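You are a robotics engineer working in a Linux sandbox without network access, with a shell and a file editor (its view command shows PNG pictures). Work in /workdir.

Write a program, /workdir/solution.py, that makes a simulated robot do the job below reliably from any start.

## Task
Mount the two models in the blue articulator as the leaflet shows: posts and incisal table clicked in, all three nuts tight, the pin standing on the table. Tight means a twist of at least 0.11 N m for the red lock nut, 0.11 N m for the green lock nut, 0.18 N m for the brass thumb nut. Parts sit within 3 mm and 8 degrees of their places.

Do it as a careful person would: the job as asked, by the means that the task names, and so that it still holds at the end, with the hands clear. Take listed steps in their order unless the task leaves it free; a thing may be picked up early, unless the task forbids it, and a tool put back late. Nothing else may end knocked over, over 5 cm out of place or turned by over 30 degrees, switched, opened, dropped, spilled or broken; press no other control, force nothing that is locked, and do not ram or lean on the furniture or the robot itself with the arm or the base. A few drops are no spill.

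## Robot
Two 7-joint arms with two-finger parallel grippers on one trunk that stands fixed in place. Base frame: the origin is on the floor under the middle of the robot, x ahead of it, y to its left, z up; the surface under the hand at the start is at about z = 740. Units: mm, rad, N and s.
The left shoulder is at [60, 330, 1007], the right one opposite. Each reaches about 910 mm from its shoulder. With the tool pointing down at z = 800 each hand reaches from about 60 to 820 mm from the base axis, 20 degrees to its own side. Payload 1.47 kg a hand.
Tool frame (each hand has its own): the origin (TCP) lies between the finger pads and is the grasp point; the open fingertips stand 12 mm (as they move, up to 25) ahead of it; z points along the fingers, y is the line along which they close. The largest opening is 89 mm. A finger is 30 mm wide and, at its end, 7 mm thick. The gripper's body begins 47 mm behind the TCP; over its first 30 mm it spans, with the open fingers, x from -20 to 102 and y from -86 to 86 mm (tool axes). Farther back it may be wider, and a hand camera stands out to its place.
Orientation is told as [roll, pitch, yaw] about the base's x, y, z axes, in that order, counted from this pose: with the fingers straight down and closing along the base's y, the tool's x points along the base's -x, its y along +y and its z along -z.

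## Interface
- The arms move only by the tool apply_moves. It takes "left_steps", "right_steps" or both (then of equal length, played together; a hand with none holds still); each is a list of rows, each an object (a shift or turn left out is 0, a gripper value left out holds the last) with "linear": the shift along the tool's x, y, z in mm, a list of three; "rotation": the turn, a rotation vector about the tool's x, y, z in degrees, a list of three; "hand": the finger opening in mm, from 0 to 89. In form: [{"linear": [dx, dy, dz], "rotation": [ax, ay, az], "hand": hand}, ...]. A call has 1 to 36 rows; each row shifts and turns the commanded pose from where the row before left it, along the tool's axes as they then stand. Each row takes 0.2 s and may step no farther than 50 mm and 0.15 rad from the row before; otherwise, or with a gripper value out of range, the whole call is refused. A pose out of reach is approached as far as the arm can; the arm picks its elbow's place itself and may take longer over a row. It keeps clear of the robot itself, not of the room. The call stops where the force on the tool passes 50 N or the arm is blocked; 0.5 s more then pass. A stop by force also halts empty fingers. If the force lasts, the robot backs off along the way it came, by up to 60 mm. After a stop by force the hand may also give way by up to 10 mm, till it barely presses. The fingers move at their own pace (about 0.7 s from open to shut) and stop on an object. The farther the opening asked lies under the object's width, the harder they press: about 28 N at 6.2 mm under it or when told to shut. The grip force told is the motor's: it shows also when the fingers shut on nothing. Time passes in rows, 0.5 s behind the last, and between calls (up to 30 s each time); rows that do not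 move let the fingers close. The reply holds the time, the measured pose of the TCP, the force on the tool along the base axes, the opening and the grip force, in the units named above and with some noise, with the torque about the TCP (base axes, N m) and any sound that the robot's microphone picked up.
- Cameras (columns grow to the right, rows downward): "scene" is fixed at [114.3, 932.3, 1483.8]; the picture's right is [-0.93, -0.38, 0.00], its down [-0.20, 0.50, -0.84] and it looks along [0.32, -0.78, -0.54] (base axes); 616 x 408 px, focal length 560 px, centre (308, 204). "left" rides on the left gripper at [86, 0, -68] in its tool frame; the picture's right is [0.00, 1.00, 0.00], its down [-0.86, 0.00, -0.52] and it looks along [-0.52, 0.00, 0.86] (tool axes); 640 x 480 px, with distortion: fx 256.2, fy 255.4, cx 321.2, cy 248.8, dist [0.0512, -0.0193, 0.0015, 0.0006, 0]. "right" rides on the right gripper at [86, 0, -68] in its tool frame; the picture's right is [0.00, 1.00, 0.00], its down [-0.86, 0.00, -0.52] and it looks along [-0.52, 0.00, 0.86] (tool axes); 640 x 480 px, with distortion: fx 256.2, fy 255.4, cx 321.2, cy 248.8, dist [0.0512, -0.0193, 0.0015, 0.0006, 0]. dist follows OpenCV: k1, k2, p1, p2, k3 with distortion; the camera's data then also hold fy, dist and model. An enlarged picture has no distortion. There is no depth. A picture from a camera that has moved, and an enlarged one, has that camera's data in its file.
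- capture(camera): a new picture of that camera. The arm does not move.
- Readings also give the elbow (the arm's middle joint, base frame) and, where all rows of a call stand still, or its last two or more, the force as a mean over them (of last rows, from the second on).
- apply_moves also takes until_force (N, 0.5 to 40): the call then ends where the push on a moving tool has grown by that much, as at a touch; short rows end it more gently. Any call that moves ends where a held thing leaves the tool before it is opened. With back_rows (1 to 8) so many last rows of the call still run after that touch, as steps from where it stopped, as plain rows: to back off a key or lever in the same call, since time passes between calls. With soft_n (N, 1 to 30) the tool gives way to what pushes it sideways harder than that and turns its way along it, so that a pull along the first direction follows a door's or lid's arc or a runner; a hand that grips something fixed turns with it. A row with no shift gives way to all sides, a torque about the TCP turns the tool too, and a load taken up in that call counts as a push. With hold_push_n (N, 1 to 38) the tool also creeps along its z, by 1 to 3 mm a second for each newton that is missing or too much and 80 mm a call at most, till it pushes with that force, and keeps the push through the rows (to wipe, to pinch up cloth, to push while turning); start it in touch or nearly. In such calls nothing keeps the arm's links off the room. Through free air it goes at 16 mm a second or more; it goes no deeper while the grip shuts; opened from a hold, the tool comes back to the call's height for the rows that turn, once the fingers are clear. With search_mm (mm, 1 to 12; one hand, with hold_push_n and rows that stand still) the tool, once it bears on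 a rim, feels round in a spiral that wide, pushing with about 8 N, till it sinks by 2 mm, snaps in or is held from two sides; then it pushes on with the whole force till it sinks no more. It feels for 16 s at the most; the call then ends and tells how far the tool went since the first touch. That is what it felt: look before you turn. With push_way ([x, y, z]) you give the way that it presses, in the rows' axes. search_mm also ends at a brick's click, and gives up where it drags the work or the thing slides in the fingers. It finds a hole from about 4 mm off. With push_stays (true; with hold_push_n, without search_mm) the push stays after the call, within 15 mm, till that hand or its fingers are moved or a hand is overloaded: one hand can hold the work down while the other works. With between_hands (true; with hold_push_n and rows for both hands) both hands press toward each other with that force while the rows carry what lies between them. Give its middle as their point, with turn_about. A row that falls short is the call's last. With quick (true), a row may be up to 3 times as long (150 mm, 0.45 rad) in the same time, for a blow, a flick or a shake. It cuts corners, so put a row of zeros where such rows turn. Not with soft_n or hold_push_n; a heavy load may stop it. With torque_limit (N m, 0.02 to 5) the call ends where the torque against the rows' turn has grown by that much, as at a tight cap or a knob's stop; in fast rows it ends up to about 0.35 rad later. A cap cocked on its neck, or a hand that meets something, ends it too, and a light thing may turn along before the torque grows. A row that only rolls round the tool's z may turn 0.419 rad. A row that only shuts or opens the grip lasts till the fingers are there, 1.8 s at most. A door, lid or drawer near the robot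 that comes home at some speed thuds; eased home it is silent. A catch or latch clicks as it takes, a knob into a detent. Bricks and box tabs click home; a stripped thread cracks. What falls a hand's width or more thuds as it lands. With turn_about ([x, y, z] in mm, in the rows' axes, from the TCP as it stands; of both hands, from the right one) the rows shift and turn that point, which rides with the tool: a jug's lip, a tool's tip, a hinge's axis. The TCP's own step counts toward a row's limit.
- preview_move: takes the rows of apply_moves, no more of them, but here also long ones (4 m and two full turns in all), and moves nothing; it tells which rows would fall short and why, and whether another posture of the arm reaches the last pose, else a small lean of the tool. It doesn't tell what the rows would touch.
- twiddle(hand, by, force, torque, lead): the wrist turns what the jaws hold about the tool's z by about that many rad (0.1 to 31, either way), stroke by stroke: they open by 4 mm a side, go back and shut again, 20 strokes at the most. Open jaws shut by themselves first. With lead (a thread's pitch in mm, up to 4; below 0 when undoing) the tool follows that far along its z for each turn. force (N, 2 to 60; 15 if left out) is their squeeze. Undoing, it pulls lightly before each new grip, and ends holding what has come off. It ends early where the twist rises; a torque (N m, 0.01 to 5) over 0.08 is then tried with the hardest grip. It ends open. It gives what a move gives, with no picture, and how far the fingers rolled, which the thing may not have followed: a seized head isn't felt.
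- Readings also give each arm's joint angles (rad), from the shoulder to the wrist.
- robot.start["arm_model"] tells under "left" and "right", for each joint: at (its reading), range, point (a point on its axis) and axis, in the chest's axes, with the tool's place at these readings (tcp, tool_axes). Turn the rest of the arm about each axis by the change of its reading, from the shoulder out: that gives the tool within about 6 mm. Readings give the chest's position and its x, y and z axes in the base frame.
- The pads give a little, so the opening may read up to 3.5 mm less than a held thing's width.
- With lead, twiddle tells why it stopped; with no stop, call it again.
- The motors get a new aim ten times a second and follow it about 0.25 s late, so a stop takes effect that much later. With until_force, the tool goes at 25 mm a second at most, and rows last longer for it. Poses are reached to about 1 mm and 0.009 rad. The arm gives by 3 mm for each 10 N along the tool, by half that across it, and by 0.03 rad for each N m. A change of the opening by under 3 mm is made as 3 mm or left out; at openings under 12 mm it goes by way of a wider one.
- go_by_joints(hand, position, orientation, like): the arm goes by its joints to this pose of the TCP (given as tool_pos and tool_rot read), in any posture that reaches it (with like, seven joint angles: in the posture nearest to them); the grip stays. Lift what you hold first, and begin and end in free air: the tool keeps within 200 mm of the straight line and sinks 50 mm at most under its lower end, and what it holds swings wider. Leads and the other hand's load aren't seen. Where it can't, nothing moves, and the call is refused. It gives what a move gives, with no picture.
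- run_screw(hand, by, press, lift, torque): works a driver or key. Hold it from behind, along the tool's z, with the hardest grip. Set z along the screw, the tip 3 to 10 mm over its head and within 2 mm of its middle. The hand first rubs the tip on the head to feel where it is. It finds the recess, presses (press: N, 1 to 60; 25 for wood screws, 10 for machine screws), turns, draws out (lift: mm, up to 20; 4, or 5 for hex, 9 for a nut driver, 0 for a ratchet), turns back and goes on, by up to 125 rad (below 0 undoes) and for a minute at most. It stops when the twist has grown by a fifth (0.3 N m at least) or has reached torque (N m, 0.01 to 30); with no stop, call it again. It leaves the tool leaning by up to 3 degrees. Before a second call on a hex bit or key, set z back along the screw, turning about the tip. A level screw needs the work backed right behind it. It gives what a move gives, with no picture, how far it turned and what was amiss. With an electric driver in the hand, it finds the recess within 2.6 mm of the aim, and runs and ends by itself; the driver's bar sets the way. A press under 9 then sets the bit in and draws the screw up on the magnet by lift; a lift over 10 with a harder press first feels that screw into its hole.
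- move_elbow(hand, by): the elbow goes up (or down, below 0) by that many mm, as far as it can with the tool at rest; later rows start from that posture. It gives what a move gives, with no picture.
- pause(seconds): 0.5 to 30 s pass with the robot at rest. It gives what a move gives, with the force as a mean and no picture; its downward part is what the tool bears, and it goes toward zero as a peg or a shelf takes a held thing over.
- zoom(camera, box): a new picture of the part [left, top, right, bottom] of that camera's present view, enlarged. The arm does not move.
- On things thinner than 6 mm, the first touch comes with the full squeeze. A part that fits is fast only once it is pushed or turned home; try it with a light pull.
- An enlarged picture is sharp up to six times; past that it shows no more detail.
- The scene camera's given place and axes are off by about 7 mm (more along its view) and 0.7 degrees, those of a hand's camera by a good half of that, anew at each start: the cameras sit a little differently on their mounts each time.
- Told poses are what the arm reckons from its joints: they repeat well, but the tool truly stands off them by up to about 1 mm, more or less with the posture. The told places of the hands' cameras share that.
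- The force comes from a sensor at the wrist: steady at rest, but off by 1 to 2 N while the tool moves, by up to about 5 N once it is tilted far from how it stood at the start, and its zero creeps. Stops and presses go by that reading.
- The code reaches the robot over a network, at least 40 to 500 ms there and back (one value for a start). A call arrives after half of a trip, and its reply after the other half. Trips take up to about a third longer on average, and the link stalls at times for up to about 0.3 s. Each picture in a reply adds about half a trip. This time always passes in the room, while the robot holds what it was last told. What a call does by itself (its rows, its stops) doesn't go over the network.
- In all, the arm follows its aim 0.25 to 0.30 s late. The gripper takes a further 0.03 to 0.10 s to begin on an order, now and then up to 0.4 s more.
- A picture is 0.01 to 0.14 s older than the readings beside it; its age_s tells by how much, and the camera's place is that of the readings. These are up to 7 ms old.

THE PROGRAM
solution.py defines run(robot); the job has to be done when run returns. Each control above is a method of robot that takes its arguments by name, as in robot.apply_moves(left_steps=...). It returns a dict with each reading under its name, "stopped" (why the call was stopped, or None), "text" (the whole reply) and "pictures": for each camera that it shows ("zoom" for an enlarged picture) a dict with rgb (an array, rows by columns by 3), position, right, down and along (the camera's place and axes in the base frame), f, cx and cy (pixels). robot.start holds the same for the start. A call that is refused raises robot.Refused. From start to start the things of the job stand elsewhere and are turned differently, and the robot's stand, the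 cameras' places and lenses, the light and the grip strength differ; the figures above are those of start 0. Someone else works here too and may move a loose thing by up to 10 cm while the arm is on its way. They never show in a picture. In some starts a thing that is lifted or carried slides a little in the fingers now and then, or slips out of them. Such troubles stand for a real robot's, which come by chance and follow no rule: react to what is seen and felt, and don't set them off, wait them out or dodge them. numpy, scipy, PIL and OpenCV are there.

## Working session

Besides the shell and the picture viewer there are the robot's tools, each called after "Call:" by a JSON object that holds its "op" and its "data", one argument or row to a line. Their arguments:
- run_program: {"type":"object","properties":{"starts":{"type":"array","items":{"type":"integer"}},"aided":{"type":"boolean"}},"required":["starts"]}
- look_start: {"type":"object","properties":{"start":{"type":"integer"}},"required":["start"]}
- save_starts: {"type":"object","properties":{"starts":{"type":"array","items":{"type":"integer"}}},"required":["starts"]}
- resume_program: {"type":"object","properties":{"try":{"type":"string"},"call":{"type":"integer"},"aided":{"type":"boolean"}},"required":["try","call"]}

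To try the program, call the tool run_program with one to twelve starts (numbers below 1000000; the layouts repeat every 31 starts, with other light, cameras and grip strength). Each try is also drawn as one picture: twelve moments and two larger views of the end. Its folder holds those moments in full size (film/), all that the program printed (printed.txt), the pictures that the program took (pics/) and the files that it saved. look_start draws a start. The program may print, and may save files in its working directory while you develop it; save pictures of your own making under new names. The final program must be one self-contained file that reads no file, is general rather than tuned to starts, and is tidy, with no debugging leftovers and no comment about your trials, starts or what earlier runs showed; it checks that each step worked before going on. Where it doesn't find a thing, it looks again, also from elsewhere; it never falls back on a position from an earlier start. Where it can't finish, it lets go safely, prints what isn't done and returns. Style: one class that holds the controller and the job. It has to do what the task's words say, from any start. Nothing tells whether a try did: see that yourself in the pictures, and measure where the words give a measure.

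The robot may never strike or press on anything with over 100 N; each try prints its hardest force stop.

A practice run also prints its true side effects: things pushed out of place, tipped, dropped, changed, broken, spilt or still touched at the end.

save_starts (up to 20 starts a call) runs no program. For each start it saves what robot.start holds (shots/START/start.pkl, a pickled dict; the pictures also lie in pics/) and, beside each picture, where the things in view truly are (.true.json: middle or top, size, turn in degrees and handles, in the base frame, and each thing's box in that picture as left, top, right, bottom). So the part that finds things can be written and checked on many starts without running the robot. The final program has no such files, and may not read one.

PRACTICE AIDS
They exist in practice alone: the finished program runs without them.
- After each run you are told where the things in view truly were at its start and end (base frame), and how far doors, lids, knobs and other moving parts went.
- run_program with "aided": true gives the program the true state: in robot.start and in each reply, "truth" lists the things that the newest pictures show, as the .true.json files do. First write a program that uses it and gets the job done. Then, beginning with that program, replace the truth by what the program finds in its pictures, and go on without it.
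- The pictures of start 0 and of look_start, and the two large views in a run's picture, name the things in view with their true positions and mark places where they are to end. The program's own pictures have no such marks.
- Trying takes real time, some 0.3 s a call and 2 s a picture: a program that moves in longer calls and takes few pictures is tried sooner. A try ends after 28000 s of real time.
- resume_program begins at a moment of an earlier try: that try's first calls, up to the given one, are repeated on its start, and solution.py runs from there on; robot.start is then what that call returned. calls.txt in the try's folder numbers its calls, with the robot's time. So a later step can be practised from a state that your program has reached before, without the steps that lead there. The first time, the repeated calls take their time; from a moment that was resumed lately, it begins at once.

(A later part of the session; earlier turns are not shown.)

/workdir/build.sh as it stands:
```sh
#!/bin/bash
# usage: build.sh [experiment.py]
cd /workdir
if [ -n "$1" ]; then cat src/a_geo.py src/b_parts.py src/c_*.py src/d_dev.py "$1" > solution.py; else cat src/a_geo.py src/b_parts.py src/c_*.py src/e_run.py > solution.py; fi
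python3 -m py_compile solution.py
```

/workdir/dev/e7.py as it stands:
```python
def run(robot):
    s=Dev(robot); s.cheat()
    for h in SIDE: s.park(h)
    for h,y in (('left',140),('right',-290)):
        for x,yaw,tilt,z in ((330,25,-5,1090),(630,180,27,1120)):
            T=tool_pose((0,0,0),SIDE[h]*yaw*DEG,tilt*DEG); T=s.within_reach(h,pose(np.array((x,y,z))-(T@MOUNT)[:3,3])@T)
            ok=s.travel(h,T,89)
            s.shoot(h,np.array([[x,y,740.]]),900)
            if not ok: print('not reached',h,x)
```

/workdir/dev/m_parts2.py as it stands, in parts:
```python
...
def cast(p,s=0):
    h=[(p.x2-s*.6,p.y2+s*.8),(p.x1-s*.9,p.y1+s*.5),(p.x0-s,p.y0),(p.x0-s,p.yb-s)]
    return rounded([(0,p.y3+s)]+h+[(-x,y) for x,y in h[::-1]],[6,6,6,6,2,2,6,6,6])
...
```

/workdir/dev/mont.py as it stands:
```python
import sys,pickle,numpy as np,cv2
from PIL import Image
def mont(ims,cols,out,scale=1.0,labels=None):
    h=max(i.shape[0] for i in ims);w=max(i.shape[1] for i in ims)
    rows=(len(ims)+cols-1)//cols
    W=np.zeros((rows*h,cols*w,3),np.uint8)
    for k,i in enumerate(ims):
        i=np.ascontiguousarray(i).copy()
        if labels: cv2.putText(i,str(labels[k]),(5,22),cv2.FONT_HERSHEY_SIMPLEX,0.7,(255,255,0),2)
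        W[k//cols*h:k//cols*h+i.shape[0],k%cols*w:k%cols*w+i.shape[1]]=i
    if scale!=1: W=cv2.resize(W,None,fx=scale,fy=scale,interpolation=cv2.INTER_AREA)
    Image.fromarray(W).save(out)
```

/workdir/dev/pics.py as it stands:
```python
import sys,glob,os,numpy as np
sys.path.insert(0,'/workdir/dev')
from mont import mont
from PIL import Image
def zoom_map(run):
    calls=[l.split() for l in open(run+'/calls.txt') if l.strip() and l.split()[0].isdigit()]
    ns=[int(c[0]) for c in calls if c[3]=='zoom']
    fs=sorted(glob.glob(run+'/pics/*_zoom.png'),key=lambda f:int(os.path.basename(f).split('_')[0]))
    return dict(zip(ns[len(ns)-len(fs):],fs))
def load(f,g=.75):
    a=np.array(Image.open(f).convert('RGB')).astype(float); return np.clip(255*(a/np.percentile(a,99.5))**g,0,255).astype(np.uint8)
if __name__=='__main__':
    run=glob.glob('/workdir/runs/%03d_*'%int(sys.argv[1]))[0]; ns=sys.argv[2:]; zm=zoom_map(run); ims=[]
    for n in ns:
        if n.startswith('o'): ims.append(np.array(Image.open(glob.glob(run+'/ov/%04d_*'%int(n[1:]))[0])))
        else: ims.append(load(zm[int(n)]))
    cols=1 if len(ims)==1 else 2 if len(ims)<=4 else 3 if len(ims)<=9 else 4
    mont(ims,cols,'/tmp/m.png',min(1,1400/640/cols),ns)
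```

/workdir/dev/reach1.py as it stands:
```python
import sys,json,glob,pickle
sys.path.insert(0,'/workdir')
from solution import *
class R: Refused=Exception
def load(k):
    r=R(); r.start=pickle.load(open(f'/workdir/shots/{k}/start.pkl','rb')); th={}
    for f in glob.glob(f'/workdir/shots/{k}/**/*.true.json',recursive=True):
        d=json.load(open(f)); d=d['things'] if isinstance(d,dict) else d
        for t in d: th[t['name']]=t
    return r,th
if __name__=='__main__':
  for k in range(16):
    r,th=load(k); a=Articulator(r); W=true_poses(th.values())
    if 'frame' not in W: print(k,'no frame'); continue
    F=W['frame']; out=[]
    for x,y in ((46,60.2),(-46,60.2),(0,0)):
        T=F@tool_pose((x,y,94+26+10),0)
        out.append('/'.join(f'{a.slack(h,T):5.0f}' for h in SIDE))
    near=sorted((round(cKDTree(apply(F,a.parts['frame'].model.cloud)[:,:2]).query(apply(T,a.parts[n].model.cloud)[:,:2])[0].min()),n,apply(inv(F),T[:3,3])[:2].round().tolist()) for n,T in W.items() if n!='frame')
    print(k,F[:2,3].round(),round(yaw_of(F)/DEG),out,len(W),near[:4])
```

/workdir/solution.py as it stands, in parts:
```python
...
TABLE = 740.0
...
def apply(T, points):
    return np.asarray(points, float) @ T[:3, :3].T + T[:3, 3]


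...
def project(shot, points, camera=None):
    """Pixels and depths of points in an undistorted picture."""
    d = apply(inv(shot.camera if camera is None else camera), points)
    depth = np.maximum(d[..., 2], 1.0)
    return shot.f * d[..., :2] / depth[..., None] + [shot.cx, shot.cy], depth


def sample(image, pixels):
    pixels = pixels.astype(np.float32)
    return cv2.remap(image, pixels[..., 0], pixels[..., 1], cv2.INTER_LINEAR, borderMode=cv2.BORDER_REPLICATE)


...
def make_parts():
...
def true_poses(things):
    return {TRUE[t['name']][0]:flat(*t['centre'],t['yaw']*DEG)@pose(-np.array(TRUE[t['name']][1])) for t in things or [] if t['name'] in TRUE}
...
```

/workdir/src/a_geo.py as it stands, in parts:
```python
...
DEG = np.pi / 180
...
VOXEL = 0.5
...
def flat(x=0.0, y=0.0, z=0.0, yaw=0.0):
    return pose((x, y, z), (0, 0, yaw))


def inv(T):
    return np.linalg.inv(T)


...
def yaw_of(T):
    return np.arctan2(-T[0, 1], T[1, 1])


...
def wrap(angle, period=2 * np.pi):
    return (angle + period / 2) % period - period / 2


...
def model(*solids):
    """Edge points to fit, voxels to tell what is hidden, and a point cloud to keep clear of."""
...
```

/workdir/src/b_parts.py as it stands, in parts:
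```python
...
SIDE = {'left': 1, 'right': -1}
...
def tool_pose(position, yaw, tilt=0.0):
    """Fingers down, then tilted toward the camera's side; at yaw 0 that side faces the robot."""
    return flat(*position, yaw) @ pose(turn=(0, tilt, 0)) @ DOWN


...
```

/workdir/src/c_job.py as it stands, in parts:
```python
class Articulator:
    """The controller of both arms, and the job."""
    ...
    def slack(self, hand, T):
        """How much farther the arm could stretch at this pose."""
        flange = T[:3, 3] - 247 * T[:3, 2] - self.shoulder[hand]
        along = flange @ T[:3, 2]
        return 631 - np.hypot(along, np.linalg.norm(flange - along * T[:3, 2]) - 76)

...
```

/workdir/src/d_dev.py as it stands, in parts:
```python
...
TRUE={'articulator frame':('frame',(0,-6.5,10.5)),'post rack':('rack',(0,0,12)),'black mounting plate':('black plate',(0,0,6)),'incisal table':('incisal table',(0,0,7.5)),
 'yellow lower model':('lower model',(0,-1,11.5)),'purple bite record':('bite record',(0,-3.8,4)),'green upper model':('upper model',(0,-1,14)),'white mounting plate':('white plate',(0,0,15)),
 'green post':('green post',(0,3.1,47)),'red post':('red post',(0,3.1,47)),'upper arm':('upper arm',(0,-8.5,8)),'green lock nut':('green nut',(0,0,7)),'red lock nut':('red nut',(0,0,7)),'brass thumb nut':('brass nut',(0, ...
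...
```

View /tmp/m.png

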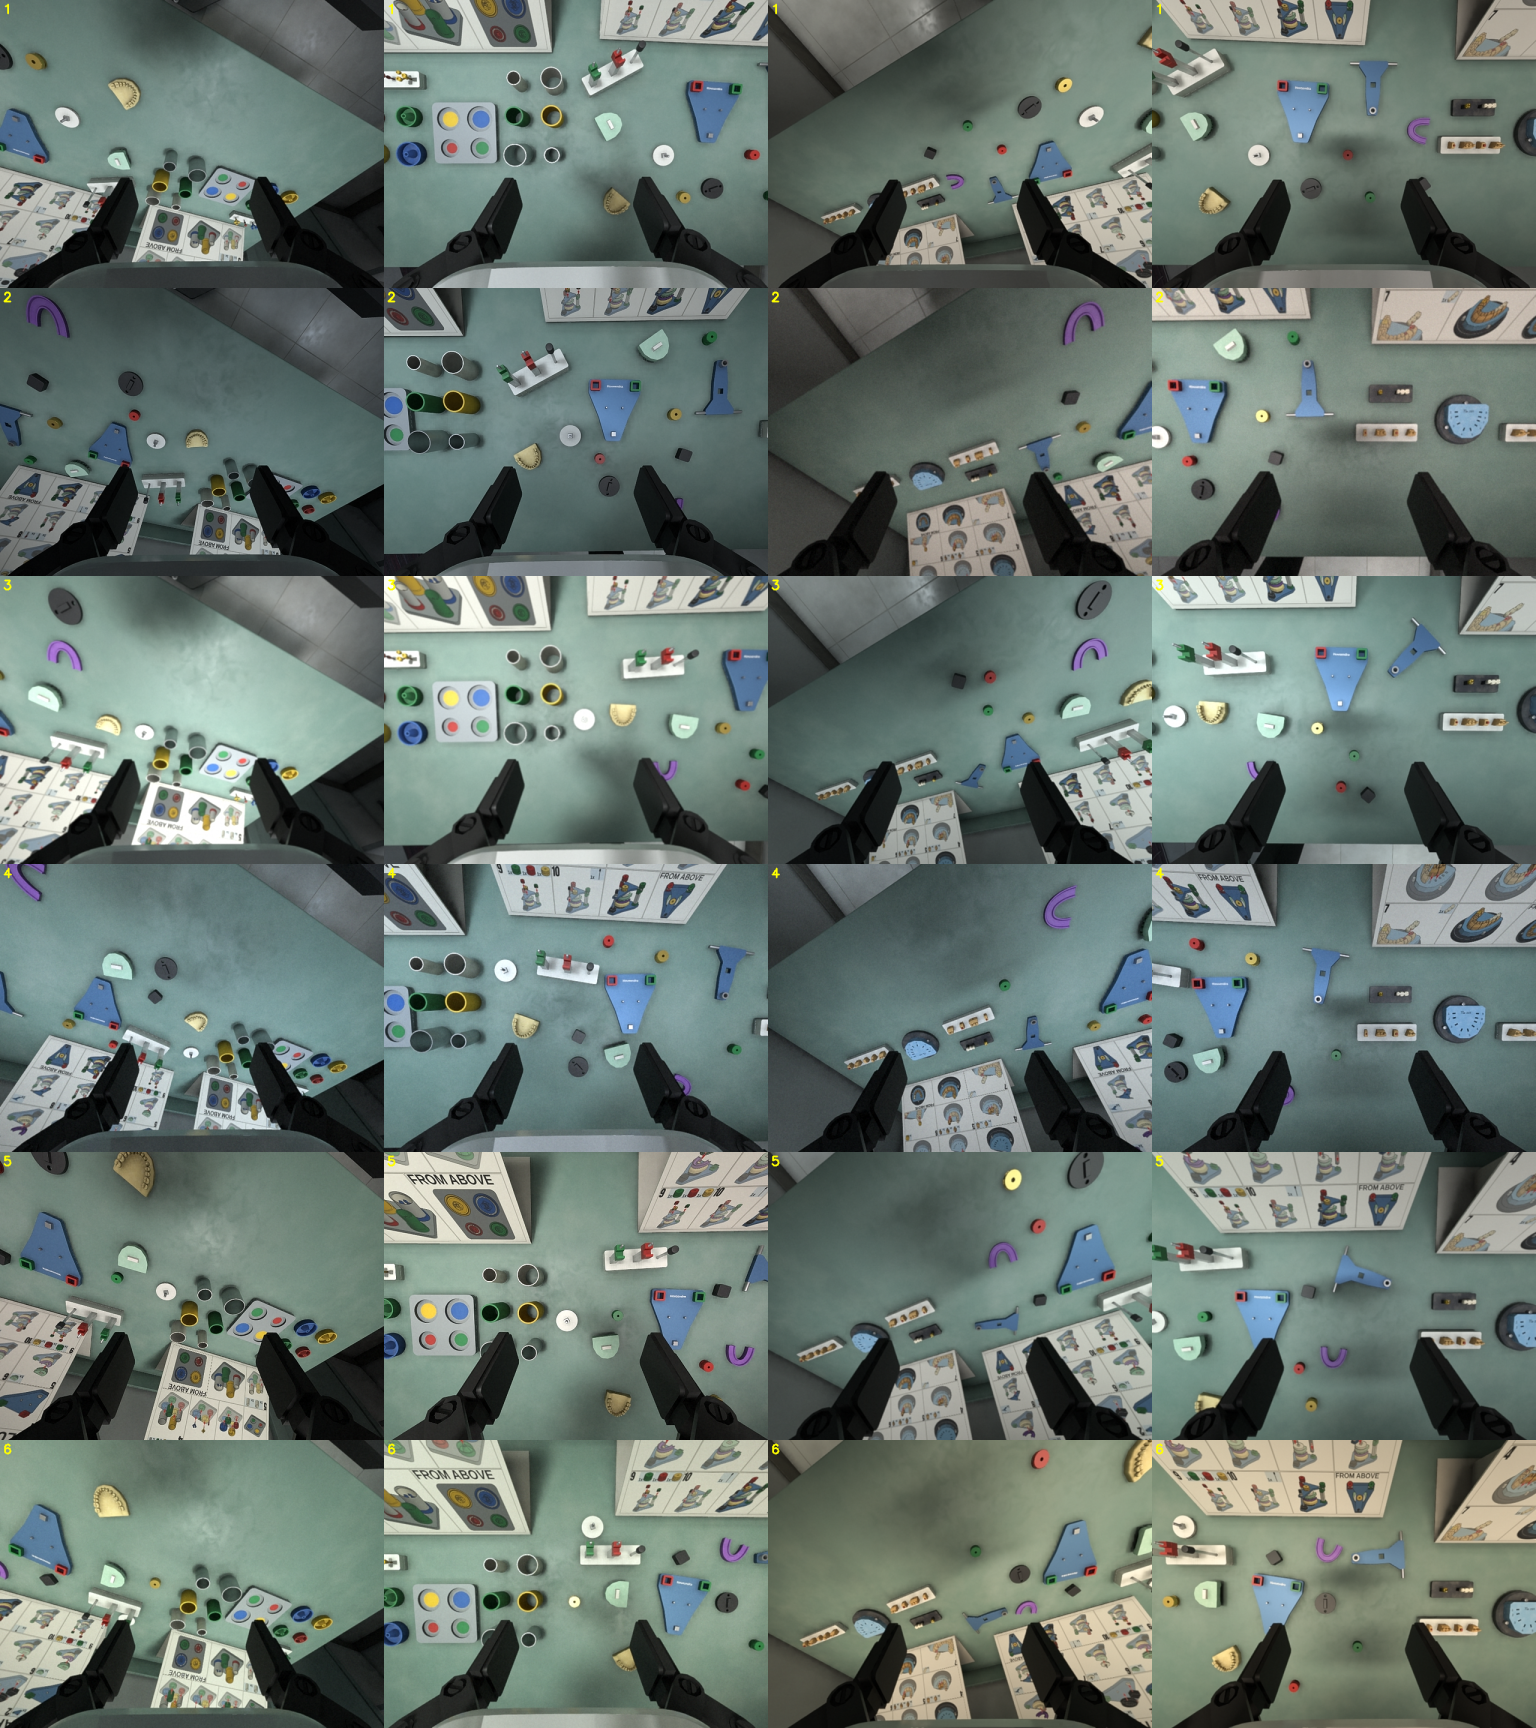

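```bash
cd /workdir && cat > dev/sv.py <<'E'
import sys,glob,pickle,os
sys.path.insert(0,'/workdir'); sys.path.insert(0,'/workdir/dev')
from solution import *
from pics import zoom_map
def shots(k,run=19):
    d=f'/workdir/runs/{run:03d}_start{k}'; out=[]; th={}
    for n,f in zoom_map(d).items():
        r=pickle.load(open(f'{d}/shots/{n}.pkl','rb')); s=SimpleNamespace(**r['shot']); s.opening=r['opening']; th.update(r['truth']); s.n=n
        s.image=cv2.GaussianBlur(np.array(Image.open(f).convert('RGB')).astype(np.float32),(0,0),1.0); out.append(s)
    return out,th
E
cat > /tmp/t1.py <<'E'
import sys; sys.path.insert(0,'/workdir/dev')
from sv import *
P=make_parts()
CELL=2.0
gx,gy=np.arange(240,940,CELL),np.arange(-640,560,CELL)
GRID=np.stack(np.meshgrid(gx,gy,indexing='ij'),-1)
def plan_view(shot,img,z):
    px,depth=project(shot,np.dstack([GRID,np.full(GRID.shape[:2],z)]))
    ok=(px>2).all(2)&(px<(637,477)).all(2)&(depth>50)
    return sample(img,px),ok
def tones(shot):
    L=np.log(shot.image+4); t=np.dstack([L.mean(2),L[...,0]-L[...,1],L[...,2]-L[...,1]])
    return t
def rel(shot):
    t=tones(shot)
    v,u=np.mgrid[:480,:640]; ray=np.dstack([(u-shot.cx)/shot.f,(v-shot.cy)/shot.f,np.ones(u.shape)])@shot.camera[:3,:3].T
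    g=shot.camera[:3,3]+ray*((TABLE-shot.camera[2,3])/np.minimum(ray[...,2:],-1e-3))
    zone=(g[...,0]>300)&(g[...,0]<780)&(np.abs(g[...,1]+50)<450)&(v<300)
    base=np.median(t[zone],0)
    back=np.broadcast_to(base,t.shape)
    for sig,tol in ((60,(.6,.09,.06)),(35,(.35,.07,.05)),(22,(.2,.06,.04))):
        w=np.exp(-0.5*(((t-back)/tol)**2).sum(2)).astype(np.float32)
        sm=lambda a: cv2.resize(cv2.GaussianBlur(cv2.resize(a,None,fx=.25,fy=.25,interpolation=cv2.INTER_AREA),(0,0),sig/4),(640,480))
        back=(sm((t*w[...,None]).astype(np.float32))+0.02*back)/(sm(w)[...,None]+0.02)
    return (t-back).astype(np.float32),base
PT={'frame':[(0,20,12),(20,30,12),(-20,30,12),(0,-30,12)],'rack':[(x,y,24) for x in(-62,-25,25,62) for y in (-16,16)],'black plate':[(0,15,8),(0,-15,8)],'incisal table':[(0,0,15)],'lower model':[(0,10,11),(0,0,11),(0,18,11)],
'bite record':[(22,8,7),(-22,8,7),(0,-20.6,7)],'upper model':[(0,15,23),(0,-14,23),(20,14,23)],'white plate':[(17,0,8),(-17,0,8),(0,17,8),(0,-17,8)],'upper arm':[(0,30,8),(0,-30,8),(15,42,8)],
'green nut':[(8,0,14),(-8,0,14),(0,8,14),(0,-8,14)],'red nut':[(8,0,14),(-8,0,14),(0,8,14),(0,-8,14)],'brass nut':[(9,0,14),(-9,0,14),(0,9,14),(0,-9,14)],'green post':[(0,0,70)],'red post':[(0,0,70)],'pin':[(0,0,80)]}
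if __name__=='__main__':
  D={n:[] for n in PT}; ims=[]
  for k in range(12):
    S,th=shots(k); W=true_poses(th.values())
    for s in S:
        r,base=rel(s); D.setdefault('table',[]).append(base)
        if k in(2,3): ims.append(np.clip(128+np.dstack([r[...,0]*120+r[...,1]*200,r[...,0]*120,r[...,0]*120+r[...,2]*200]),0,255).astype(np.uint8))
        for n,T in W.items():
            pts=apply(T,PT[n]); px,_=project(s,pts)
            if (px>20).all() and (px<(620,290)).all(): D[n].append(np.median(sample(r,px[None])[0],0))
  for n,v in D.items(): print(f'{n:14s}',len(v),*[np.percentile(v,q,axis=0) for q in (0,15,50,85,100)])
  from mont import mont; mont(ims,4,'/tmp/m.png',.6)
E
OMP_NUM_THREADS=1 python3 /tmp/t1.py
```

```text
frame          34 [-0.2  -0.17  0.28] [-0.18 -0.16  0.3 ] [-0.1  -0.15  0.33] [ 0.06 -0.14  0.35] [ 0.23 -0.13  0.36]Traceback (most recent call last):
  File "/tmp/t1.py", line 39, in <module>
    for n,v in D.items(): print(f'{n:14s}',len(v),*[np.percentile(v,q,axis=0) for q in (0,15,50,85,100)])
                                                    ~~~~~~~~~~~~~^^^^^^^^^^^^
    return _quantile_unchecked(
        a, q, axis, out, overwrite_input, method, keepdims, weights)
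    return _ureduce(a,
                    func=_quantile_ureduce_func,
    ...<5 lines>...
                    overwrite_input=overwrite_input,
                    method=method)
    r = func(a, **kwargs)
    result = _quantile(arr,
                       quantiles=q,
    ...<2 lines>...
                       out=out,
                       weights=wgt)
    slices_having_nans = np.isnan(arr[-1, ...])
                                  ~~~^^^^^^^^^
IndexError: index -1 is out of bounds for axis 0 with size 0
```

View /tmp/m.png

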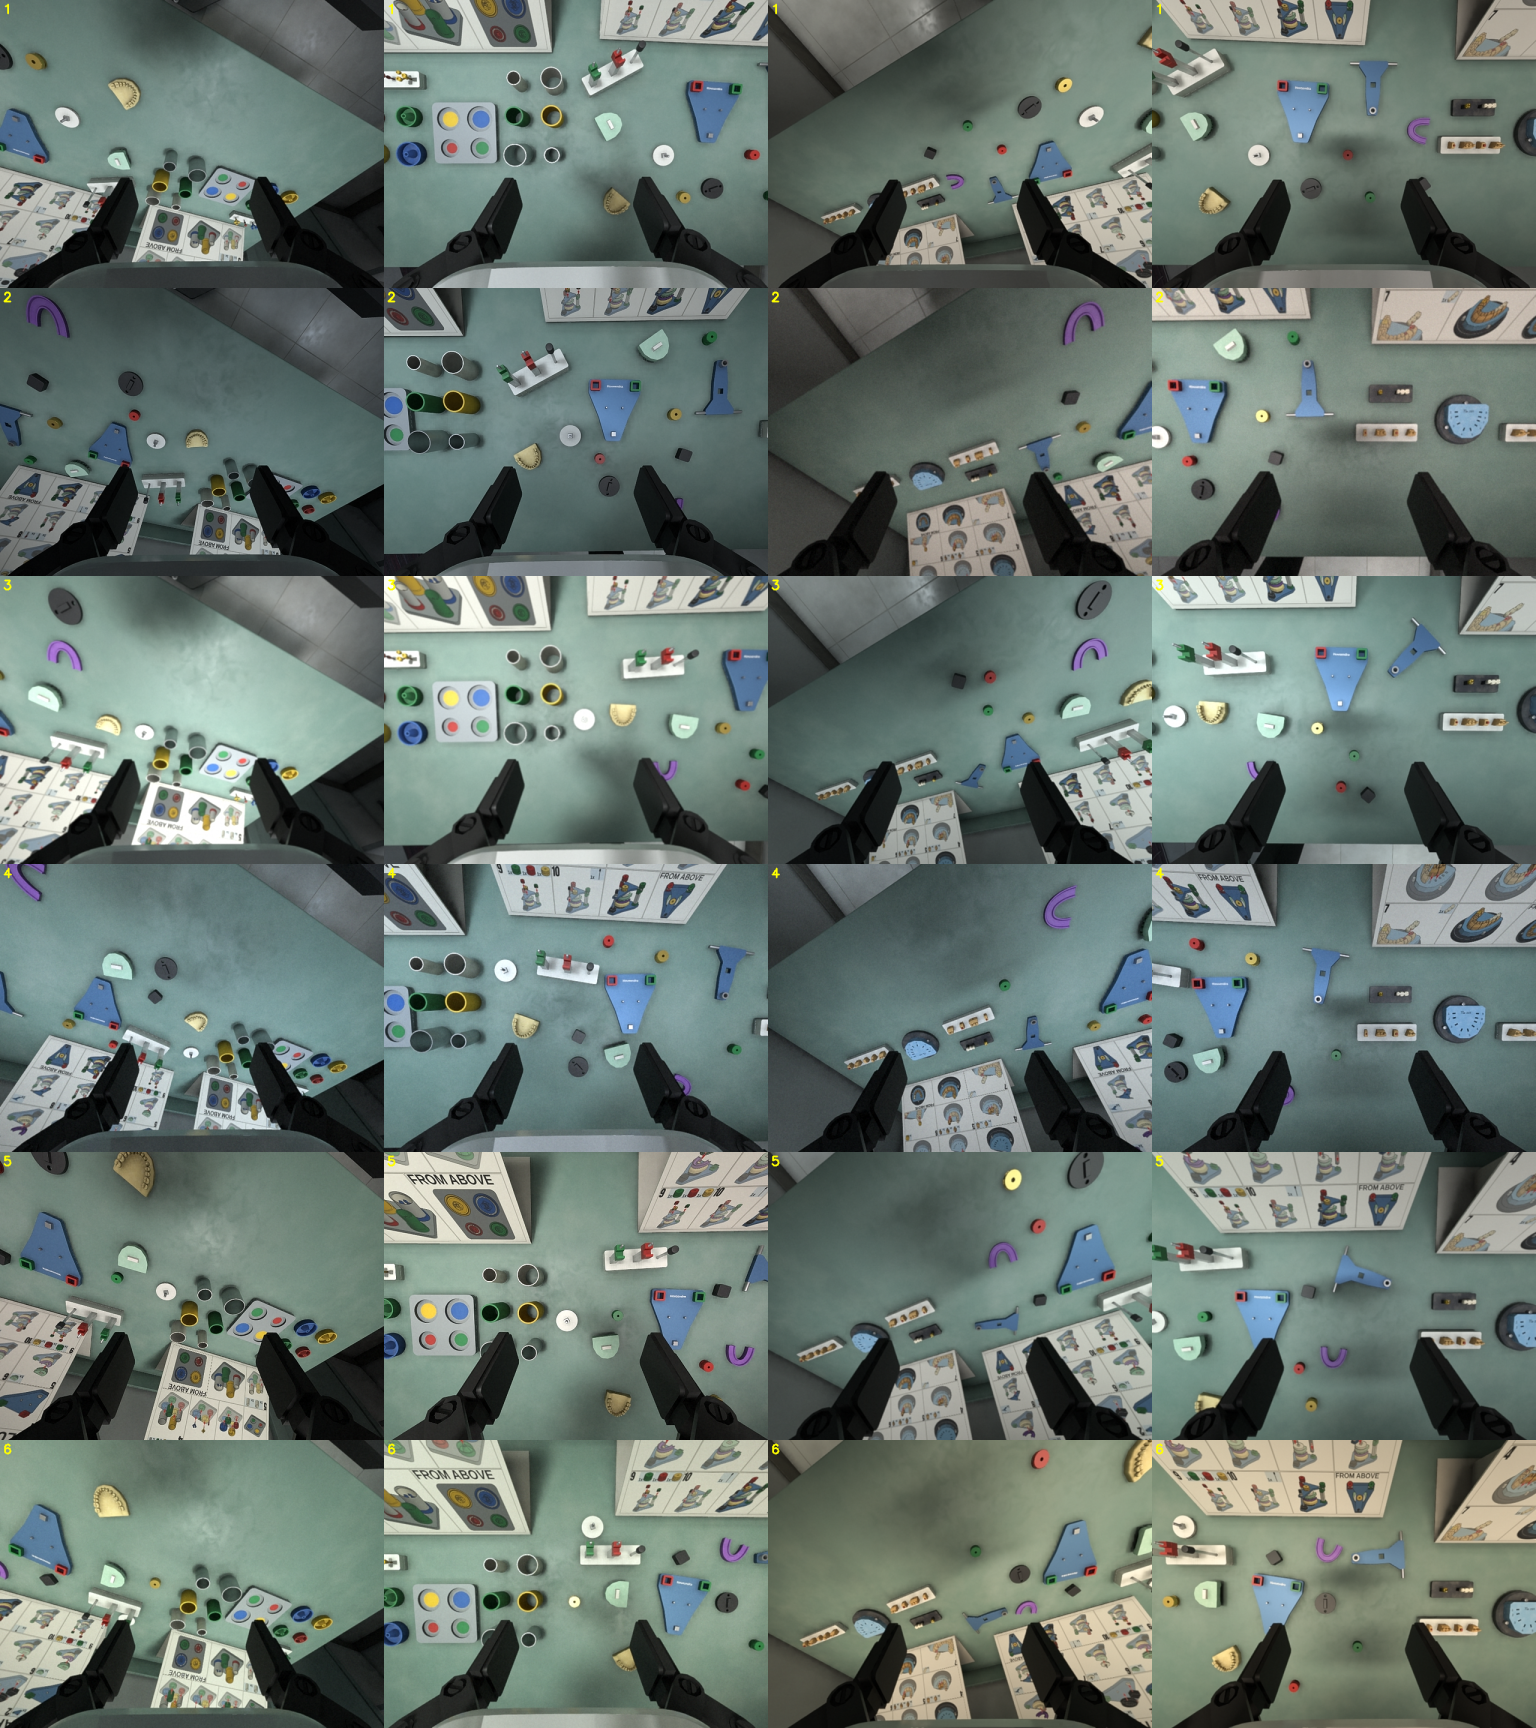

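```bash
cd /workdir && sed -i "s/W=true_poses(th.values())$/W=true_poses(th.values()); W.setdefault('rack',W['red post']@flat(z=-6))/" /tmp/t1.py && OMP_NUM_THREADS=1 python3 /tmp/t1.py; python3 - <<'E'
import sys; sys.path.insert(0,'/workdir/dev')
from sv import *
for k in (0,1):
    S,th=shots(k); print(k,len(th),[(n,t['centre'],t['size']) for n,t in th.items() if n not in TRUE])
E
```

```text
frame          34 [-0.2  -0.17  0.28] [-0.18 -0.16  0.3 ] [-0.1  -0.15  0.33] [ 0.06 -0.14  0.35] [ 0.23 -0.13  0.36]
rack           22 [0.28 0.1  0.02] [0.35 0.12 0.03] [0.45 0.13 0.04] [0.49 0.14 0.04] [0.51 0.16 0.07]
black plate    20 [-0.78  0.06  0.04] [-0.71  0.12  0.05] [-0.55  0.14  0.07] [-0.39  0.15  0.08] [-0.21  0.17  0.1 ]
incisal table  25 [-0.87  0.12  0.06] [-0.81  0.13  0.07] [-0.75  0.14  0.08] [-0.53  0.16  0.09] [-0.37  0.16  0.12]
lower model    18 [ 0.19  0.14 -0.26] [ 0.31  0.17 -0.25] [ 0.34  0.22 -0.23] [ 0.4   0.24 -0.17] [ 0.43  0.24 -0.09]
bite record    16 [-0.11  0.15  0.2 ] [-0.04  0.41  0.54] [0.06 0.45 0.57] [0.09 0.5  0.64] [0.09 0.52 0.66]
upper model    29 [ 0.25 -0.04 -0.05] [ 0.32 -0.02 -0.04] [ 0.35 -0.   -0.03] [ 0.41  0.   -0.02] [0.41 0.06 0.03]
white plate    24 [ 0.29  0.1  -0.  ] [0.42 0.13 0.04] [0.51 0.14 0.04] [0.54 0.16 0.06] [0.55 0.18 0.09]
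upper arm      21 [-0.19 -0.15  0.31] [-0.17 -0.15  0.32] [-0.08 -0.14  0.34] [ 0.06 -0.14  0.35] [ 0.14 -0.13  0.36]
green nut      24 [-0.87 -0.71 -0.47] [-0.63 -0.62 -0.43] [-0.42 -0.53 -0.38] [-0.32 -0.33 -0.26] [-0.12 -0.21 -0.2 ]
red nut        19 [-0.49  0.57 -0.03] [-0.42  0.69 -0.02] [-0.3   0.89  0.01] [-0.14  1.15  0.02] [-0.    1.21  0.03]
brass nut      27 [-0.47  0.11 -0.61] [-0.24  0.18 -0.57] [-0.07  0.26 -0.48] [ 0.28  0.29 -0.33] [ 0.62  0.32 -0.09]
green post     15 [-1.11 -0.65 -0.45] [-0.87 -0.56 -0.4 ] [-0.41 -0.39 -0.32] [-0.34 -0.28 -0.24] [-0.25 -0.22 -0.21]
red post       19 [-1.    0.69 -0.03] [-0.75  0.85 -0.03] [-0.48  0.94  0.01] [-0.33  1.03  0.02] [-0.23  1.1   0.03]
pin            22 [-1.52 -0.05 -0.01] [-1.29  0.04  0.01] [-0.67  0.1   0.04] [-0.45  0.14  0.07] [0.06 0.15 0.08]
table          48 [ 4.52 -0.26 -0.18] [ 4.73 -0.2  -0.12] [ 4.85 -0.14 -0.08] [ 4.97 -0.1  -0.02] [ 5.14 -0.05  0.01]
0 20 [('small steel ring', [499.0, 345.0, 767.0], [34.0, 34.0, 54.0]), ('premolar die', [519.0, -384.0, 763.0], [8.0, 16.0, 31.0]), ('large steel ring', [499.0, 425.0, 767.0], [50.0, 50.0, 54.0]), ('ring carrier', [549.0, 560.0, 747.0], [150.0, 146.0, 14.0]), ('left incisor segment', [520.0, -486.0, 765.0], [19.0, 17.0, 36.0]), ('bridge die', [519.0, -452.0, 763.0], [10.0, 16.0, 31.0])]
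1 19 [('premolar die', [619.0, -534.0, 763.0], [8.0, 16.0, 31.0]), ('three-tooth segment', [620.0, -568.0, 765.0], [25.0, 17.0, 36.0]), ('blue sprue base', [599.0, 545.0, 751.0], [59.0, 59.0, 22.0]), ('ring carrier', [649.0, 410.0, 747.0], [150.0, 146.0, 14.0]), ('small steel ring', [599.0, 195.0, 767.0], [34.0, 34.0, 54.0])]
```

```bash
cd /workdir && OMP_NUM_THREADS=1 python3 - <<'E'
import sys; sys.path.insert(0,'/workdir/dev')
from reach1 import *
for k in range(16):
    r,th=load(k); a=Articulator(r); W=true_poses(th.values())
    F=W['frame']; out=[]
    for x,y in ((46,60.2),(-46,60.2),(0,0)):
        T=F@tool_pose((x,y,94+26+10),0)
        out.append('/'.join(f'{a.slack(h,T):4.0f}' for h in SIDE))
    R=W.get('red post')
    rel=lambda n:(f'{n[:4]} {(inv(R)@W[n])[:3,3].round()} {yaw_of(inv(R)@W[n])/DEG:.0f}' if n in W and R is not None else '')
    print(k,F[:2,3].round(),round(yaw_of(F)/DEG),*out,len(W),'| red',R is not None and (R[:2,3].round(),round(yaw_of(R)/DEG)),rel('green post'),rel('pin'),rel('rack'))
E
grep -h "rack" -r runs/01[0-9]*/printed.txt | head -3
```

```text
0 [562. -56.] -84  -12/  82   47/  51   63/ 123 14 | red (array([707., 116.]), -105) gree [-52.  -0.   0.] 0 pin [47.  0.  0.] 0 
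1 [ 704. -184.] -94 -201/ -10 -152/ -34 -126/  36 14 | red (array([786.,  59.]), -62) gree [-52.   0.   0.] 0 pin [46.  1.  0.] 0 
2 [672.  51.] -92  -49/ -51  -17/ -98   24/ -24 14 | red (array([752., 228.]), -62) gree [-53.   1.   0.] 0 pin [46.  0.  0.] 0 
3 [ 722. -276.] -91 -273/ -24 -216/ -32 -198/  32 14 | red (array([747., -39.]), -87) gree [-52.  -0.   0.] 0 pin [46.  1.  0.] 0 
4 [634.   8.] -89  -36/  -2    6/ -44   38/  30 14 | red (array([707., 157.]), -99) gree [-52.  -0.   0.] -0 pin [46.  0.  0.] -0 
5 [569. -93.] -92  -40/  97   11/  60   35/ 133 14 | red (array([703.,  11.]), -86) gree [-52.   1.   0.] 0 pin [47. -0.  0.] 0 
6 [ 573. -116.] -99  -57/ 108  -13/  65   17/ 138 14 | red (array([689.,  60.]), -90) gree [-52.   0.   0.] -0 pin [46.  0.  0.] -0 
7 [607. -82.] -87  -62/  53   -8/  23   12/  94 14 | red (array([756.,  41.]), -94) gree [-52.  -1.   0.] -0 pin [47.  0.  0.] -0 
8 [ 619. -138.] -85 -106/  55  -46/  35  -32/ 104 14 | red (array([704.,  25.]), -74) gree [-52.   0.   0.] -0 pin [47.  0.  0.] -0 
9 [635. -25.] -98  -52/  20  -18/ -29   21/  46 14 | red (array([747., 147.]), -77) gree [-51.  -0.   0.] 0 pin [47.  1.  0.] 0 
10 [ 615. -133.] -89 -100/  61  -44/  35  -25/ 106 14 | red (array([731., 167.]), -65) gree [-52.  -0.   0.] 0 pin [47. -0.  0.] 0 
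11 [ 565. -207.] -83 -112/ 118  -42/ 109  -39/ 174 14 | red (array([603., -10.]), -112) gree [-53.   0.   0.] -0 pin [46.  1.  0.] -0 
12 [ 559. -172.] -89  -85/ 123  -23/ 100  -11/ 170 14 | red (array([700., 111.]), -80) gree [-52.  -0.   0.] 0 pin [47. -0.  0.] 0 
13 [621.  11.] -96  -22/  16   12/ -35   51/  40 14 | red (array([714., 260.]), -96) gree [-52.  -0.   0.] -0 pin [47. -0.  0.] -0 
14 [668. -14.] -94  -75/ -19  -39/ -63   -2/  12 14 | red (array([704., 233.]), -99) gree [-52.  -1.   0.] -0 pin [46.  0.  0.] -0 
15 [667. -25.] -104  -76/  -2  -52/ -57   -6/  17 14 | red (array([671., 166.]), -84) gree [-52.   0.   0.] 0 pin [47.  0.  0.] 0 
```

```bash
cd /workdir && cp -r src src_v1 && python3 - <<'E'
s=open('src/a_geo.py').read()
s+='''
# ---------------------------------------------------------------- wide views of the table

CELL = 3.0
GRID = np.stack(np.meshgrid(np.arange(270, 1000, CELL), np.arange(-660, 540, CELL), indexing='ij'), -1)

# Lowest and highest brightness, redness and blueness, as logarithms of their ratio to the table's.
COLOURS = {'table': ((-0.7, -0.08, -0.07), (0.2, 0.07, 0.06)), 'blue': ((-1.2, -0.5, 0.17), (0.6, 0.0, 0.7)),
           'white': ((0.12, 0.07, -0.04), (1.5, 0.24, 0.13)), 'black': ((-2.5, 0.05, -0.01), (-0.1, 0.26, 0.18)),
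           'yellow': ((-1.4, 0.09, -1.5), (1.2, 0.55, -0.06)), 'purple': ((-1.2, 0.2, 0.25), (0.7, 1.0, 1.2)),
           'mint': ((0.17, -0.09, -0.11), (0.9, 0.08, 0.05)), 'green': ((-1.8, -1.5, -1.2), (0.4, -0.14, -0.11)),
           'red': ((-1.8, 0.4, -0.25), (0.6, 2.5, 0.22))}


def from_above(view, image, height):
    """The image laid onto the grid at a height over the table; zero where the view doesn't reach."""
    pixels, depth = project(view, np.dstack([GRID, np.full(GRID.shape[:2], TABLE + height)]))
    seen = (pixels > 1).all(2) & (pixels < np.array(image.shape[1::-1]) - 2).all(2) & (depth > 50)
    return (sample(image.astype(np.float32), pixels).T * seen.T).T


def tones(view):
    """Each pixel's colour relative to that of the table near it, which takes out light and colour cast."""
    def smooth(image, width):
        small = cv2.resize(image.astype(np.float32), None, fx=0.25, fy=0.25, interpolation=cv2.INTER_AREA)
        return cv2.resize(cv2.GaussianBlur(small, (0, 0), width / 4), image.shape[1::-1])

    red, green, blue = np.log(view.image + 4).transpose(2, 0, 1)
    tone = np.dstack([(red + green + blue) / 3, red - green, blue - green])
    ahead = from_above(view, tone, 0)[(GRID[..., 0] < 760) & (np.abs(GRID[..., 1]) < 450)]
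    table = np.median(ahead[ahead[:, 0] > np.log(45)], 0)
    for width, tolerance in ((60, (0.6, 0.09, 0.06)), (35, (0.35, 0.07, 0.05)), (22, (0.2, 0.06, 0.04))):
        weight = np.exp(-0.5 * (((tone - table) / tolerance) ** 2).sum(2))
        table = (smooth(tone * weight[..., None], width) + 0.02 * table) / (smooth(weight, width)[..., None] + 0.02)
    return tone - table


def painted(view, colour):
    low, high = COLOURS[colour]
    return ((view.tones > low) & (view.tones < high)).all(2)


def spots(view, m, colour, fold):
    """The two likeliest places of a part, with their scores: its colour within its outline and table round it."""
    height = 0.7 * np.percentile(m.cloud[:, 2], 90)
    inner, outer = (from_above(view, painted(view, c), height) for c in (colour, 'table'))
    outline = np.c_[m.low[:2] + np.argwhere(m.voxels.any(2))[::3] * VOXEL] @ np.eye(2, 3)
    half = int(np.linalg.norm(outline, axis=1).max() / CELL) + 8
    yaws, scores = np.arange(0, 360 / fold if fold else 1, 10) * DEG, []
    for yaw in yaws:
        inside = np.zeros((2 * half + 1,) * 2, bool)
        inside[tuple(np.round(apply(flat(yaw=yaw), outline)[:, :2] / CELL).astype(int).T + half)] = True
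        ring = np.abs(ndimage.distance_transform_edt(~inside) * CELL - 10) < 5
        scores.append(cv2.filter2D(inner, -1, inside / inside.sum()) * cv2.filter2D(outer, -1, ring / ring.sum()))
    best, turn, found = np.max(scores, 0), np.argmax(scores, 0), []
    for _ in range(2):
        cell = np.unravel_index(best.argmax(), best.shape)
        found.append((best[cell], flat(*GRID[cell], TABLE, yaws[turn[cell]])))
        best[np.linalg.norm(GRID - GRID[cell], axis=2) < half * CELL] = 0
    return found


def relief(views, known):
    """Points on whatever else stands on the table; known are the (model, pose) pairs to leave out.

    Space is empty where a view sees table through it. Wide things are taken for leaflets that lean back.
    """
    levels = np.arange(0, 55, 6)
    empty = np.zeros(GRID.shape[:2] + levels.shape, bool)
    for view in views:
        bare = cv2.morphologyEx(painted(view, 'table').astype(np.uint8), cv2.MORPH_OPEN, np.ones((5, 5), np.uint8))
        for m, T in known:
            hull = cv2.convexHull(project(view, apply(T, m.corners))[0].round().astype(np.int32))
            cv2.polylines(cv2.fillConvexPoly(bare, hull, 1), [hull], True, 1, 5)
        empty |= np.dstack([from_above(view, bare, level) > 0.5 for level in levels])
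    taken = ndimage.binary_opening(~empty[..., 0], np.ones((3, 3)))
    heights = taken * 6.0 * np.cumprod(~empty, 2).sum(2)
    wide = ndimage.maximum_filter(ndimage.minimum_filter(taken, 31), 31) & (GRID[..., 0] > 500)
    behind = np.zeros(GRID.shape[1])
    for row in range(len(GRID)):
        behind = (behind + CELL) * wide[row]
        heights[row] = np.where(wide[row], 1.38 * behind + 3, heights[row])
    heights, places = heights[::2, ::2], GRID[::2, ::2]
    lowest = ndimage.minimum_filter(heights, 3)
    layers = [(heights > z) & (lowest < z) for z in range(3, 300, 9)]
    return np.concatenate([np.c_[places[heights > 0], TABLE + heights[heights > 0]]] + [
        np.c_[places[wall], np.full(wall.sum(), TABLE + 3.0 + 9 * k)] for k, wall in enumerate(layers)])

'''
open('src/a_geo.py','w').write(s)
E
./build.sh dev/e7.py; cat > /tmp/t2.py <<'E'
import sys; sys.path.insert(0,'/workdir/dev')
from sv import *
P=make_parts()
C={'frame':'blue','rack':'white','black plate':'black','incisal table':'black','lower model':'yellow','bite record':'purple','upper model':'mint','white plate':'white','upper arm':'blue','green nut':'green','red nut':'red','brass nut':'yellow'}
R={n:[] for n in C}; ims=[]
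for k in range(12):
    S,th=shots(k); W=true_poses(th.values()); W.setdefault('rack',W['red post']@flat(z=-6))
    t=time.time()
    for s in S: s.tones=tones(s)
    for n,c in C.items():
        good,bad=[],[0]
        for s in S:
            for sc,T in spots(s,P[n].model,c,P[n].fold):
                d=np.linalg.norm(T[:2,3]-W[n][:2,3])
                if d<20: good.append((sc,d,abs(wrap(yaw_of(T)-yaw_of(W[n]),2*np.pi/(P[n].fold or 360)))/DEG))
                else: bad.append(sc)
        R[n].append((*max(good,default=(0,0,0)),max(bad)))
    t1=time.time()
    cl=relief(S,[(P[n].model,T) for n,T in W.items()])
    H=np.zeros(GRID.shape[:2]); c=((cl[:,:2]-GRID[0,0])/CELL).astype(int); np.maximum.at(H,tuple(c.T),cl[:,2]-TABLE); H=ndimage.maximum_filter(H,2)
    im=cv2.applyColorMap(np.clip(H*2.5,0,255).astype(np.uint8),cv2.COLORMAP_TURBO)[...,::-1].copy()
    for n,T in W.items(): im[tuple(((apply(T,P[n].model.cloud)[:,:2]-GRID[0,0])/CELL).astype(int).T)]=255
    ims.append(im[::-1,::-1])
print(t1-t,time.time()-t1,len(cl))
for n,v in R.items():
    v=np.array(v); print(f'{n:14s} good',v[:,0].round(2),'\n               bad ',v[:,3].round(2),'d',v[:,1].max().round(),'yaw',v[:,2].max().round())
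from mont import mont; mont(ims,3,'/tmp/m.png',1,list(range(12)))
E
OMP_NUM_THREADS=1 python3 /tmp/t2.py
```

```text
11.421853303909302 0.3212451934814453 12714
frame          good [0.76 0.81 0.84 0.83 0.82 0.72 0.81 0.77 0.78 0.8  0.84 0.84] 
               bad  [0.46 0.36 0.52 0.4  0.52 0.42 0.4  0.37 0.38 0.4  0.4  0.4 ] d 8.0 yaw 5.0
rack           good [0.6  0.66 0.59 0.62 0.64 0.58 0.71 0.64 0.62 0.62 0.58 0.64] 
               bad  [0.62 0.6  0.69 0.59 0.71 0.62 0.63 0.68 0.63 0.69 0.67 0.6 ] d 15.0 yaw 5.0
black plate    good [0.95 0.93 0.94 0.93 0.93 0.64 0.96 0.96 0.94 0.96 0.95 0.95] 
               bad  [0.62 0.6  0.63 0.59 0.64 0.61 0.6  0.63 0.6  0.63 0.61 0.62] d 12.0 yaw 89.0
incisal table  good [0.84 0.85 0.93 0.82 0.85 0.9  0.82 0.92 0.89 0.89 0.84 0.9 ] 
               bad  [0.65 0.69 0.65 0.69 0.71 0.65 0.66 0.65 0.65 0.63 0.64 0.66] d 7.0 yaw 22.0
lower model    good [0.96 0.97 0.96 0.98 0.97 0.92 0.97 0.98 0.97 0.99 0.98 0.99] 
               bad  [0.64 0.59 0.62 0.59 0.64 0.59 0.58 0.64 0.63 0.66 0.64 0.58] d 8.0 yaw 6.0
bite record    good [0.91 0.89 0.94 0.94 0.91 0.93 0.92 0.95 0.91 0.93 0.92 0.93] 
               bad  [0.09 0.09 0.16 0.31 0.3  0.12 0.23 0.1  0.11 0.28 0.1  0.1 ] d 9.0 yaw 6.0
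upper model    good [0.86 0.83 0.83 0.84 0.79 0.81 0.86 0.87 0.88 0.8  0.71 0.82] 
               bad  [0.5  0.67 0.73 0.68 0.64 0.56 0.55 0.55 0.63 0.84 0.52 0.6 ] d 13.0 yaw 10.0
white plate    good [0.94 0.9  0.92 0.95 0.93 0.96 0.9  0.95 0.97 0.95 0.93 0.93] 
               bad  [0.67 0.64 0.59 0.68 0.62 0.67 0.58 0.64 0.56 0.59 0.6  0.63] d 8.0 yaw 44.0
upper arm      good [0.81 0.79 0.83 0.76 0.84 0.79 0.75 0.83 0.79 0.82 0.76 0.83] 
               bad  [0.55 0.54 0.54 0.54 0.53 0.55 0.56 0.55 0.54 0.55 0.55 0.55] d 10.0 yaw 5.0
green nut      good [0.94 0.96 0.96 0.98 0.98 0.93 0.97 0.89 0.91 0.97 0.95 0.95] 
               bad  [0.56 0.6  0.64 0.74 0.63 0.66 0.64 0.62 0.63 0.59 0.65 0.64] d 9.0 yaw 0.0
red nut        good [0.92 0.84 0.88 0.92 0.95 0.95 0.88 0.85 0.92 0.94 0.94 0.91] 
               bad  [0.44 0.58 0.5  0.56 0.49 0.5  0.48 0.52 0.53 0.49 0.48 0.51] d 6.0 yaw 0.0
brass nut      good [0.   0.96 0.94 0.95 0.94 0.97 0.94 0.99 0.96 0.94 0.96 0.95] 
               bad  [0.6  0.61 0.56 0.85 0.59 0.68 0.67 0.65 0.66 0.82 0.66 0.67] d 8.0 yaw 0.0
```

View /tmp/m.png

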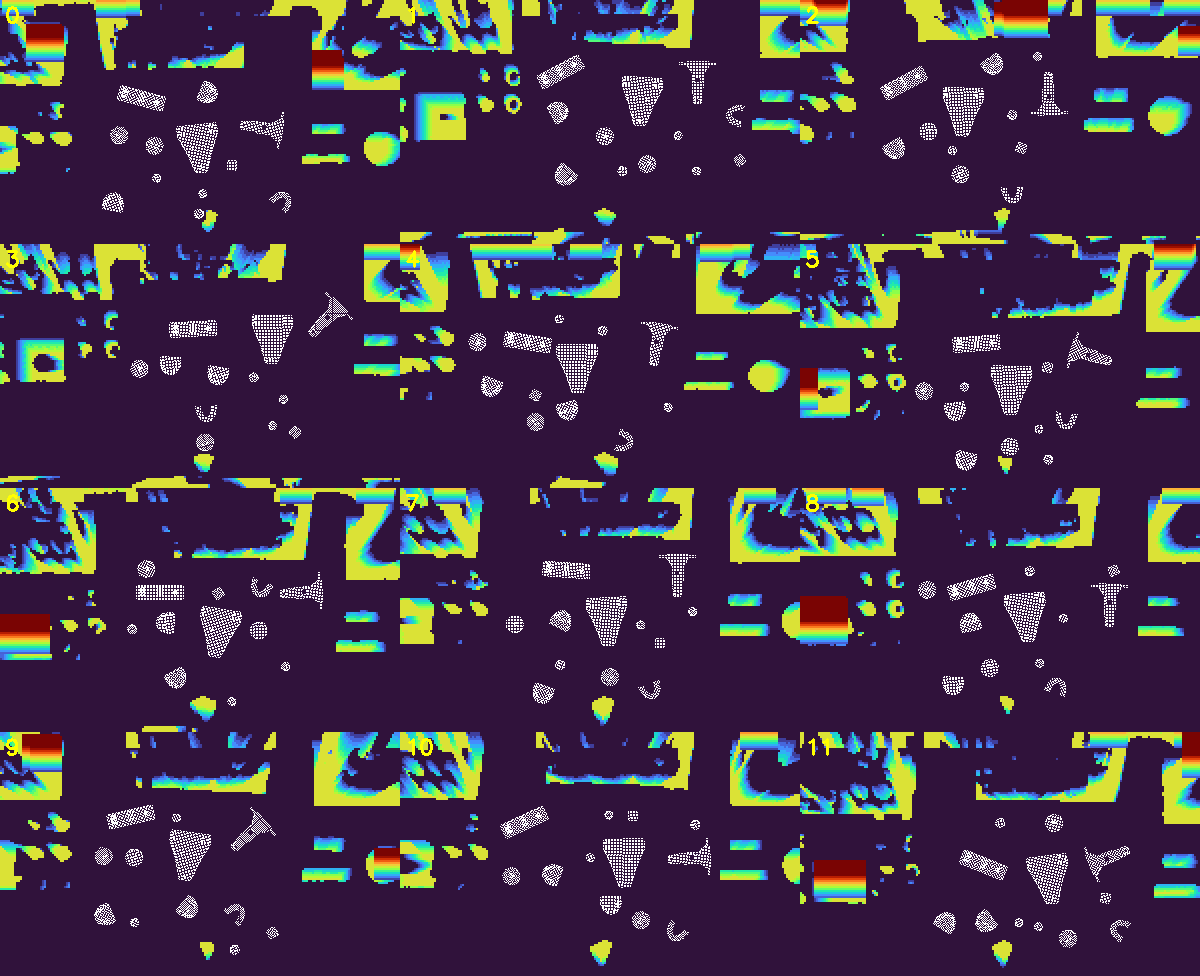

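```bash
cd /workdir && python3 - <<'E'
s=open('src/a_geo.py').read()
old=s[s.index("    table = np.median(ahead["):s.index("    return tone - table")]
new='''    table = usual = np.median(ahead[ahead[:, 0] > np.log(45)], 0)
    for width, tolerance in ((60, 0.6), (35, 0.35), (22, 0.2)):
        weight = np.exp(-(((tone - table)[..., 0] / tolerance) ** 2 + ((tone - usual)[..., 1] / 0.05) ** 2
                          + ((tone - usual)[..., 2] / 0.04) ** 2) / 2)
        table = (smooth(tone * weight[..., None], width) + 0.1 * table) / (smooth(weight, width)[..., None] + 0.1)
'''
s=s.replace(old,new)
s=s.replace("cv2.filter2D(outer, -1, ring / ring.sum()))","cv2.filter2D(outer, -1, ring / ring.sum()) ** 2)")
s=s.replace('''        bare = cv2.morphologyEx(painted(view, 'table').astype(np.uint8), cv2.MORPH_OPEN, np.ones((5, 5), np.uint8))
''','''        even = ndimage.morphological_gradient(view.tones[..., 0], 3) < 0.13
        bare = ndimage.binary_opening(painted(view, 'table') & even, np.ones((9, 9))).astype(np.uint8)
''').replace("True, 1, 5)","True, 1, 9)")
open('src/a_geo.py','w').write(s)
E
./build.sh dev/e7.py; sed -i 's/    for n,c in C.items():/    for n,c in (C.items() if len(sys.argv)>1 else []):/; s/^for n,v in R.items():/for n,v in (R.items() if len(sys.argv)>1 else []):/' /tmp/t2.py; OMP_NUM_THREADS=1 python3 /tmp/t2.py
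```

```text
0.1562039852142334 0.43389463424682617 20794
```

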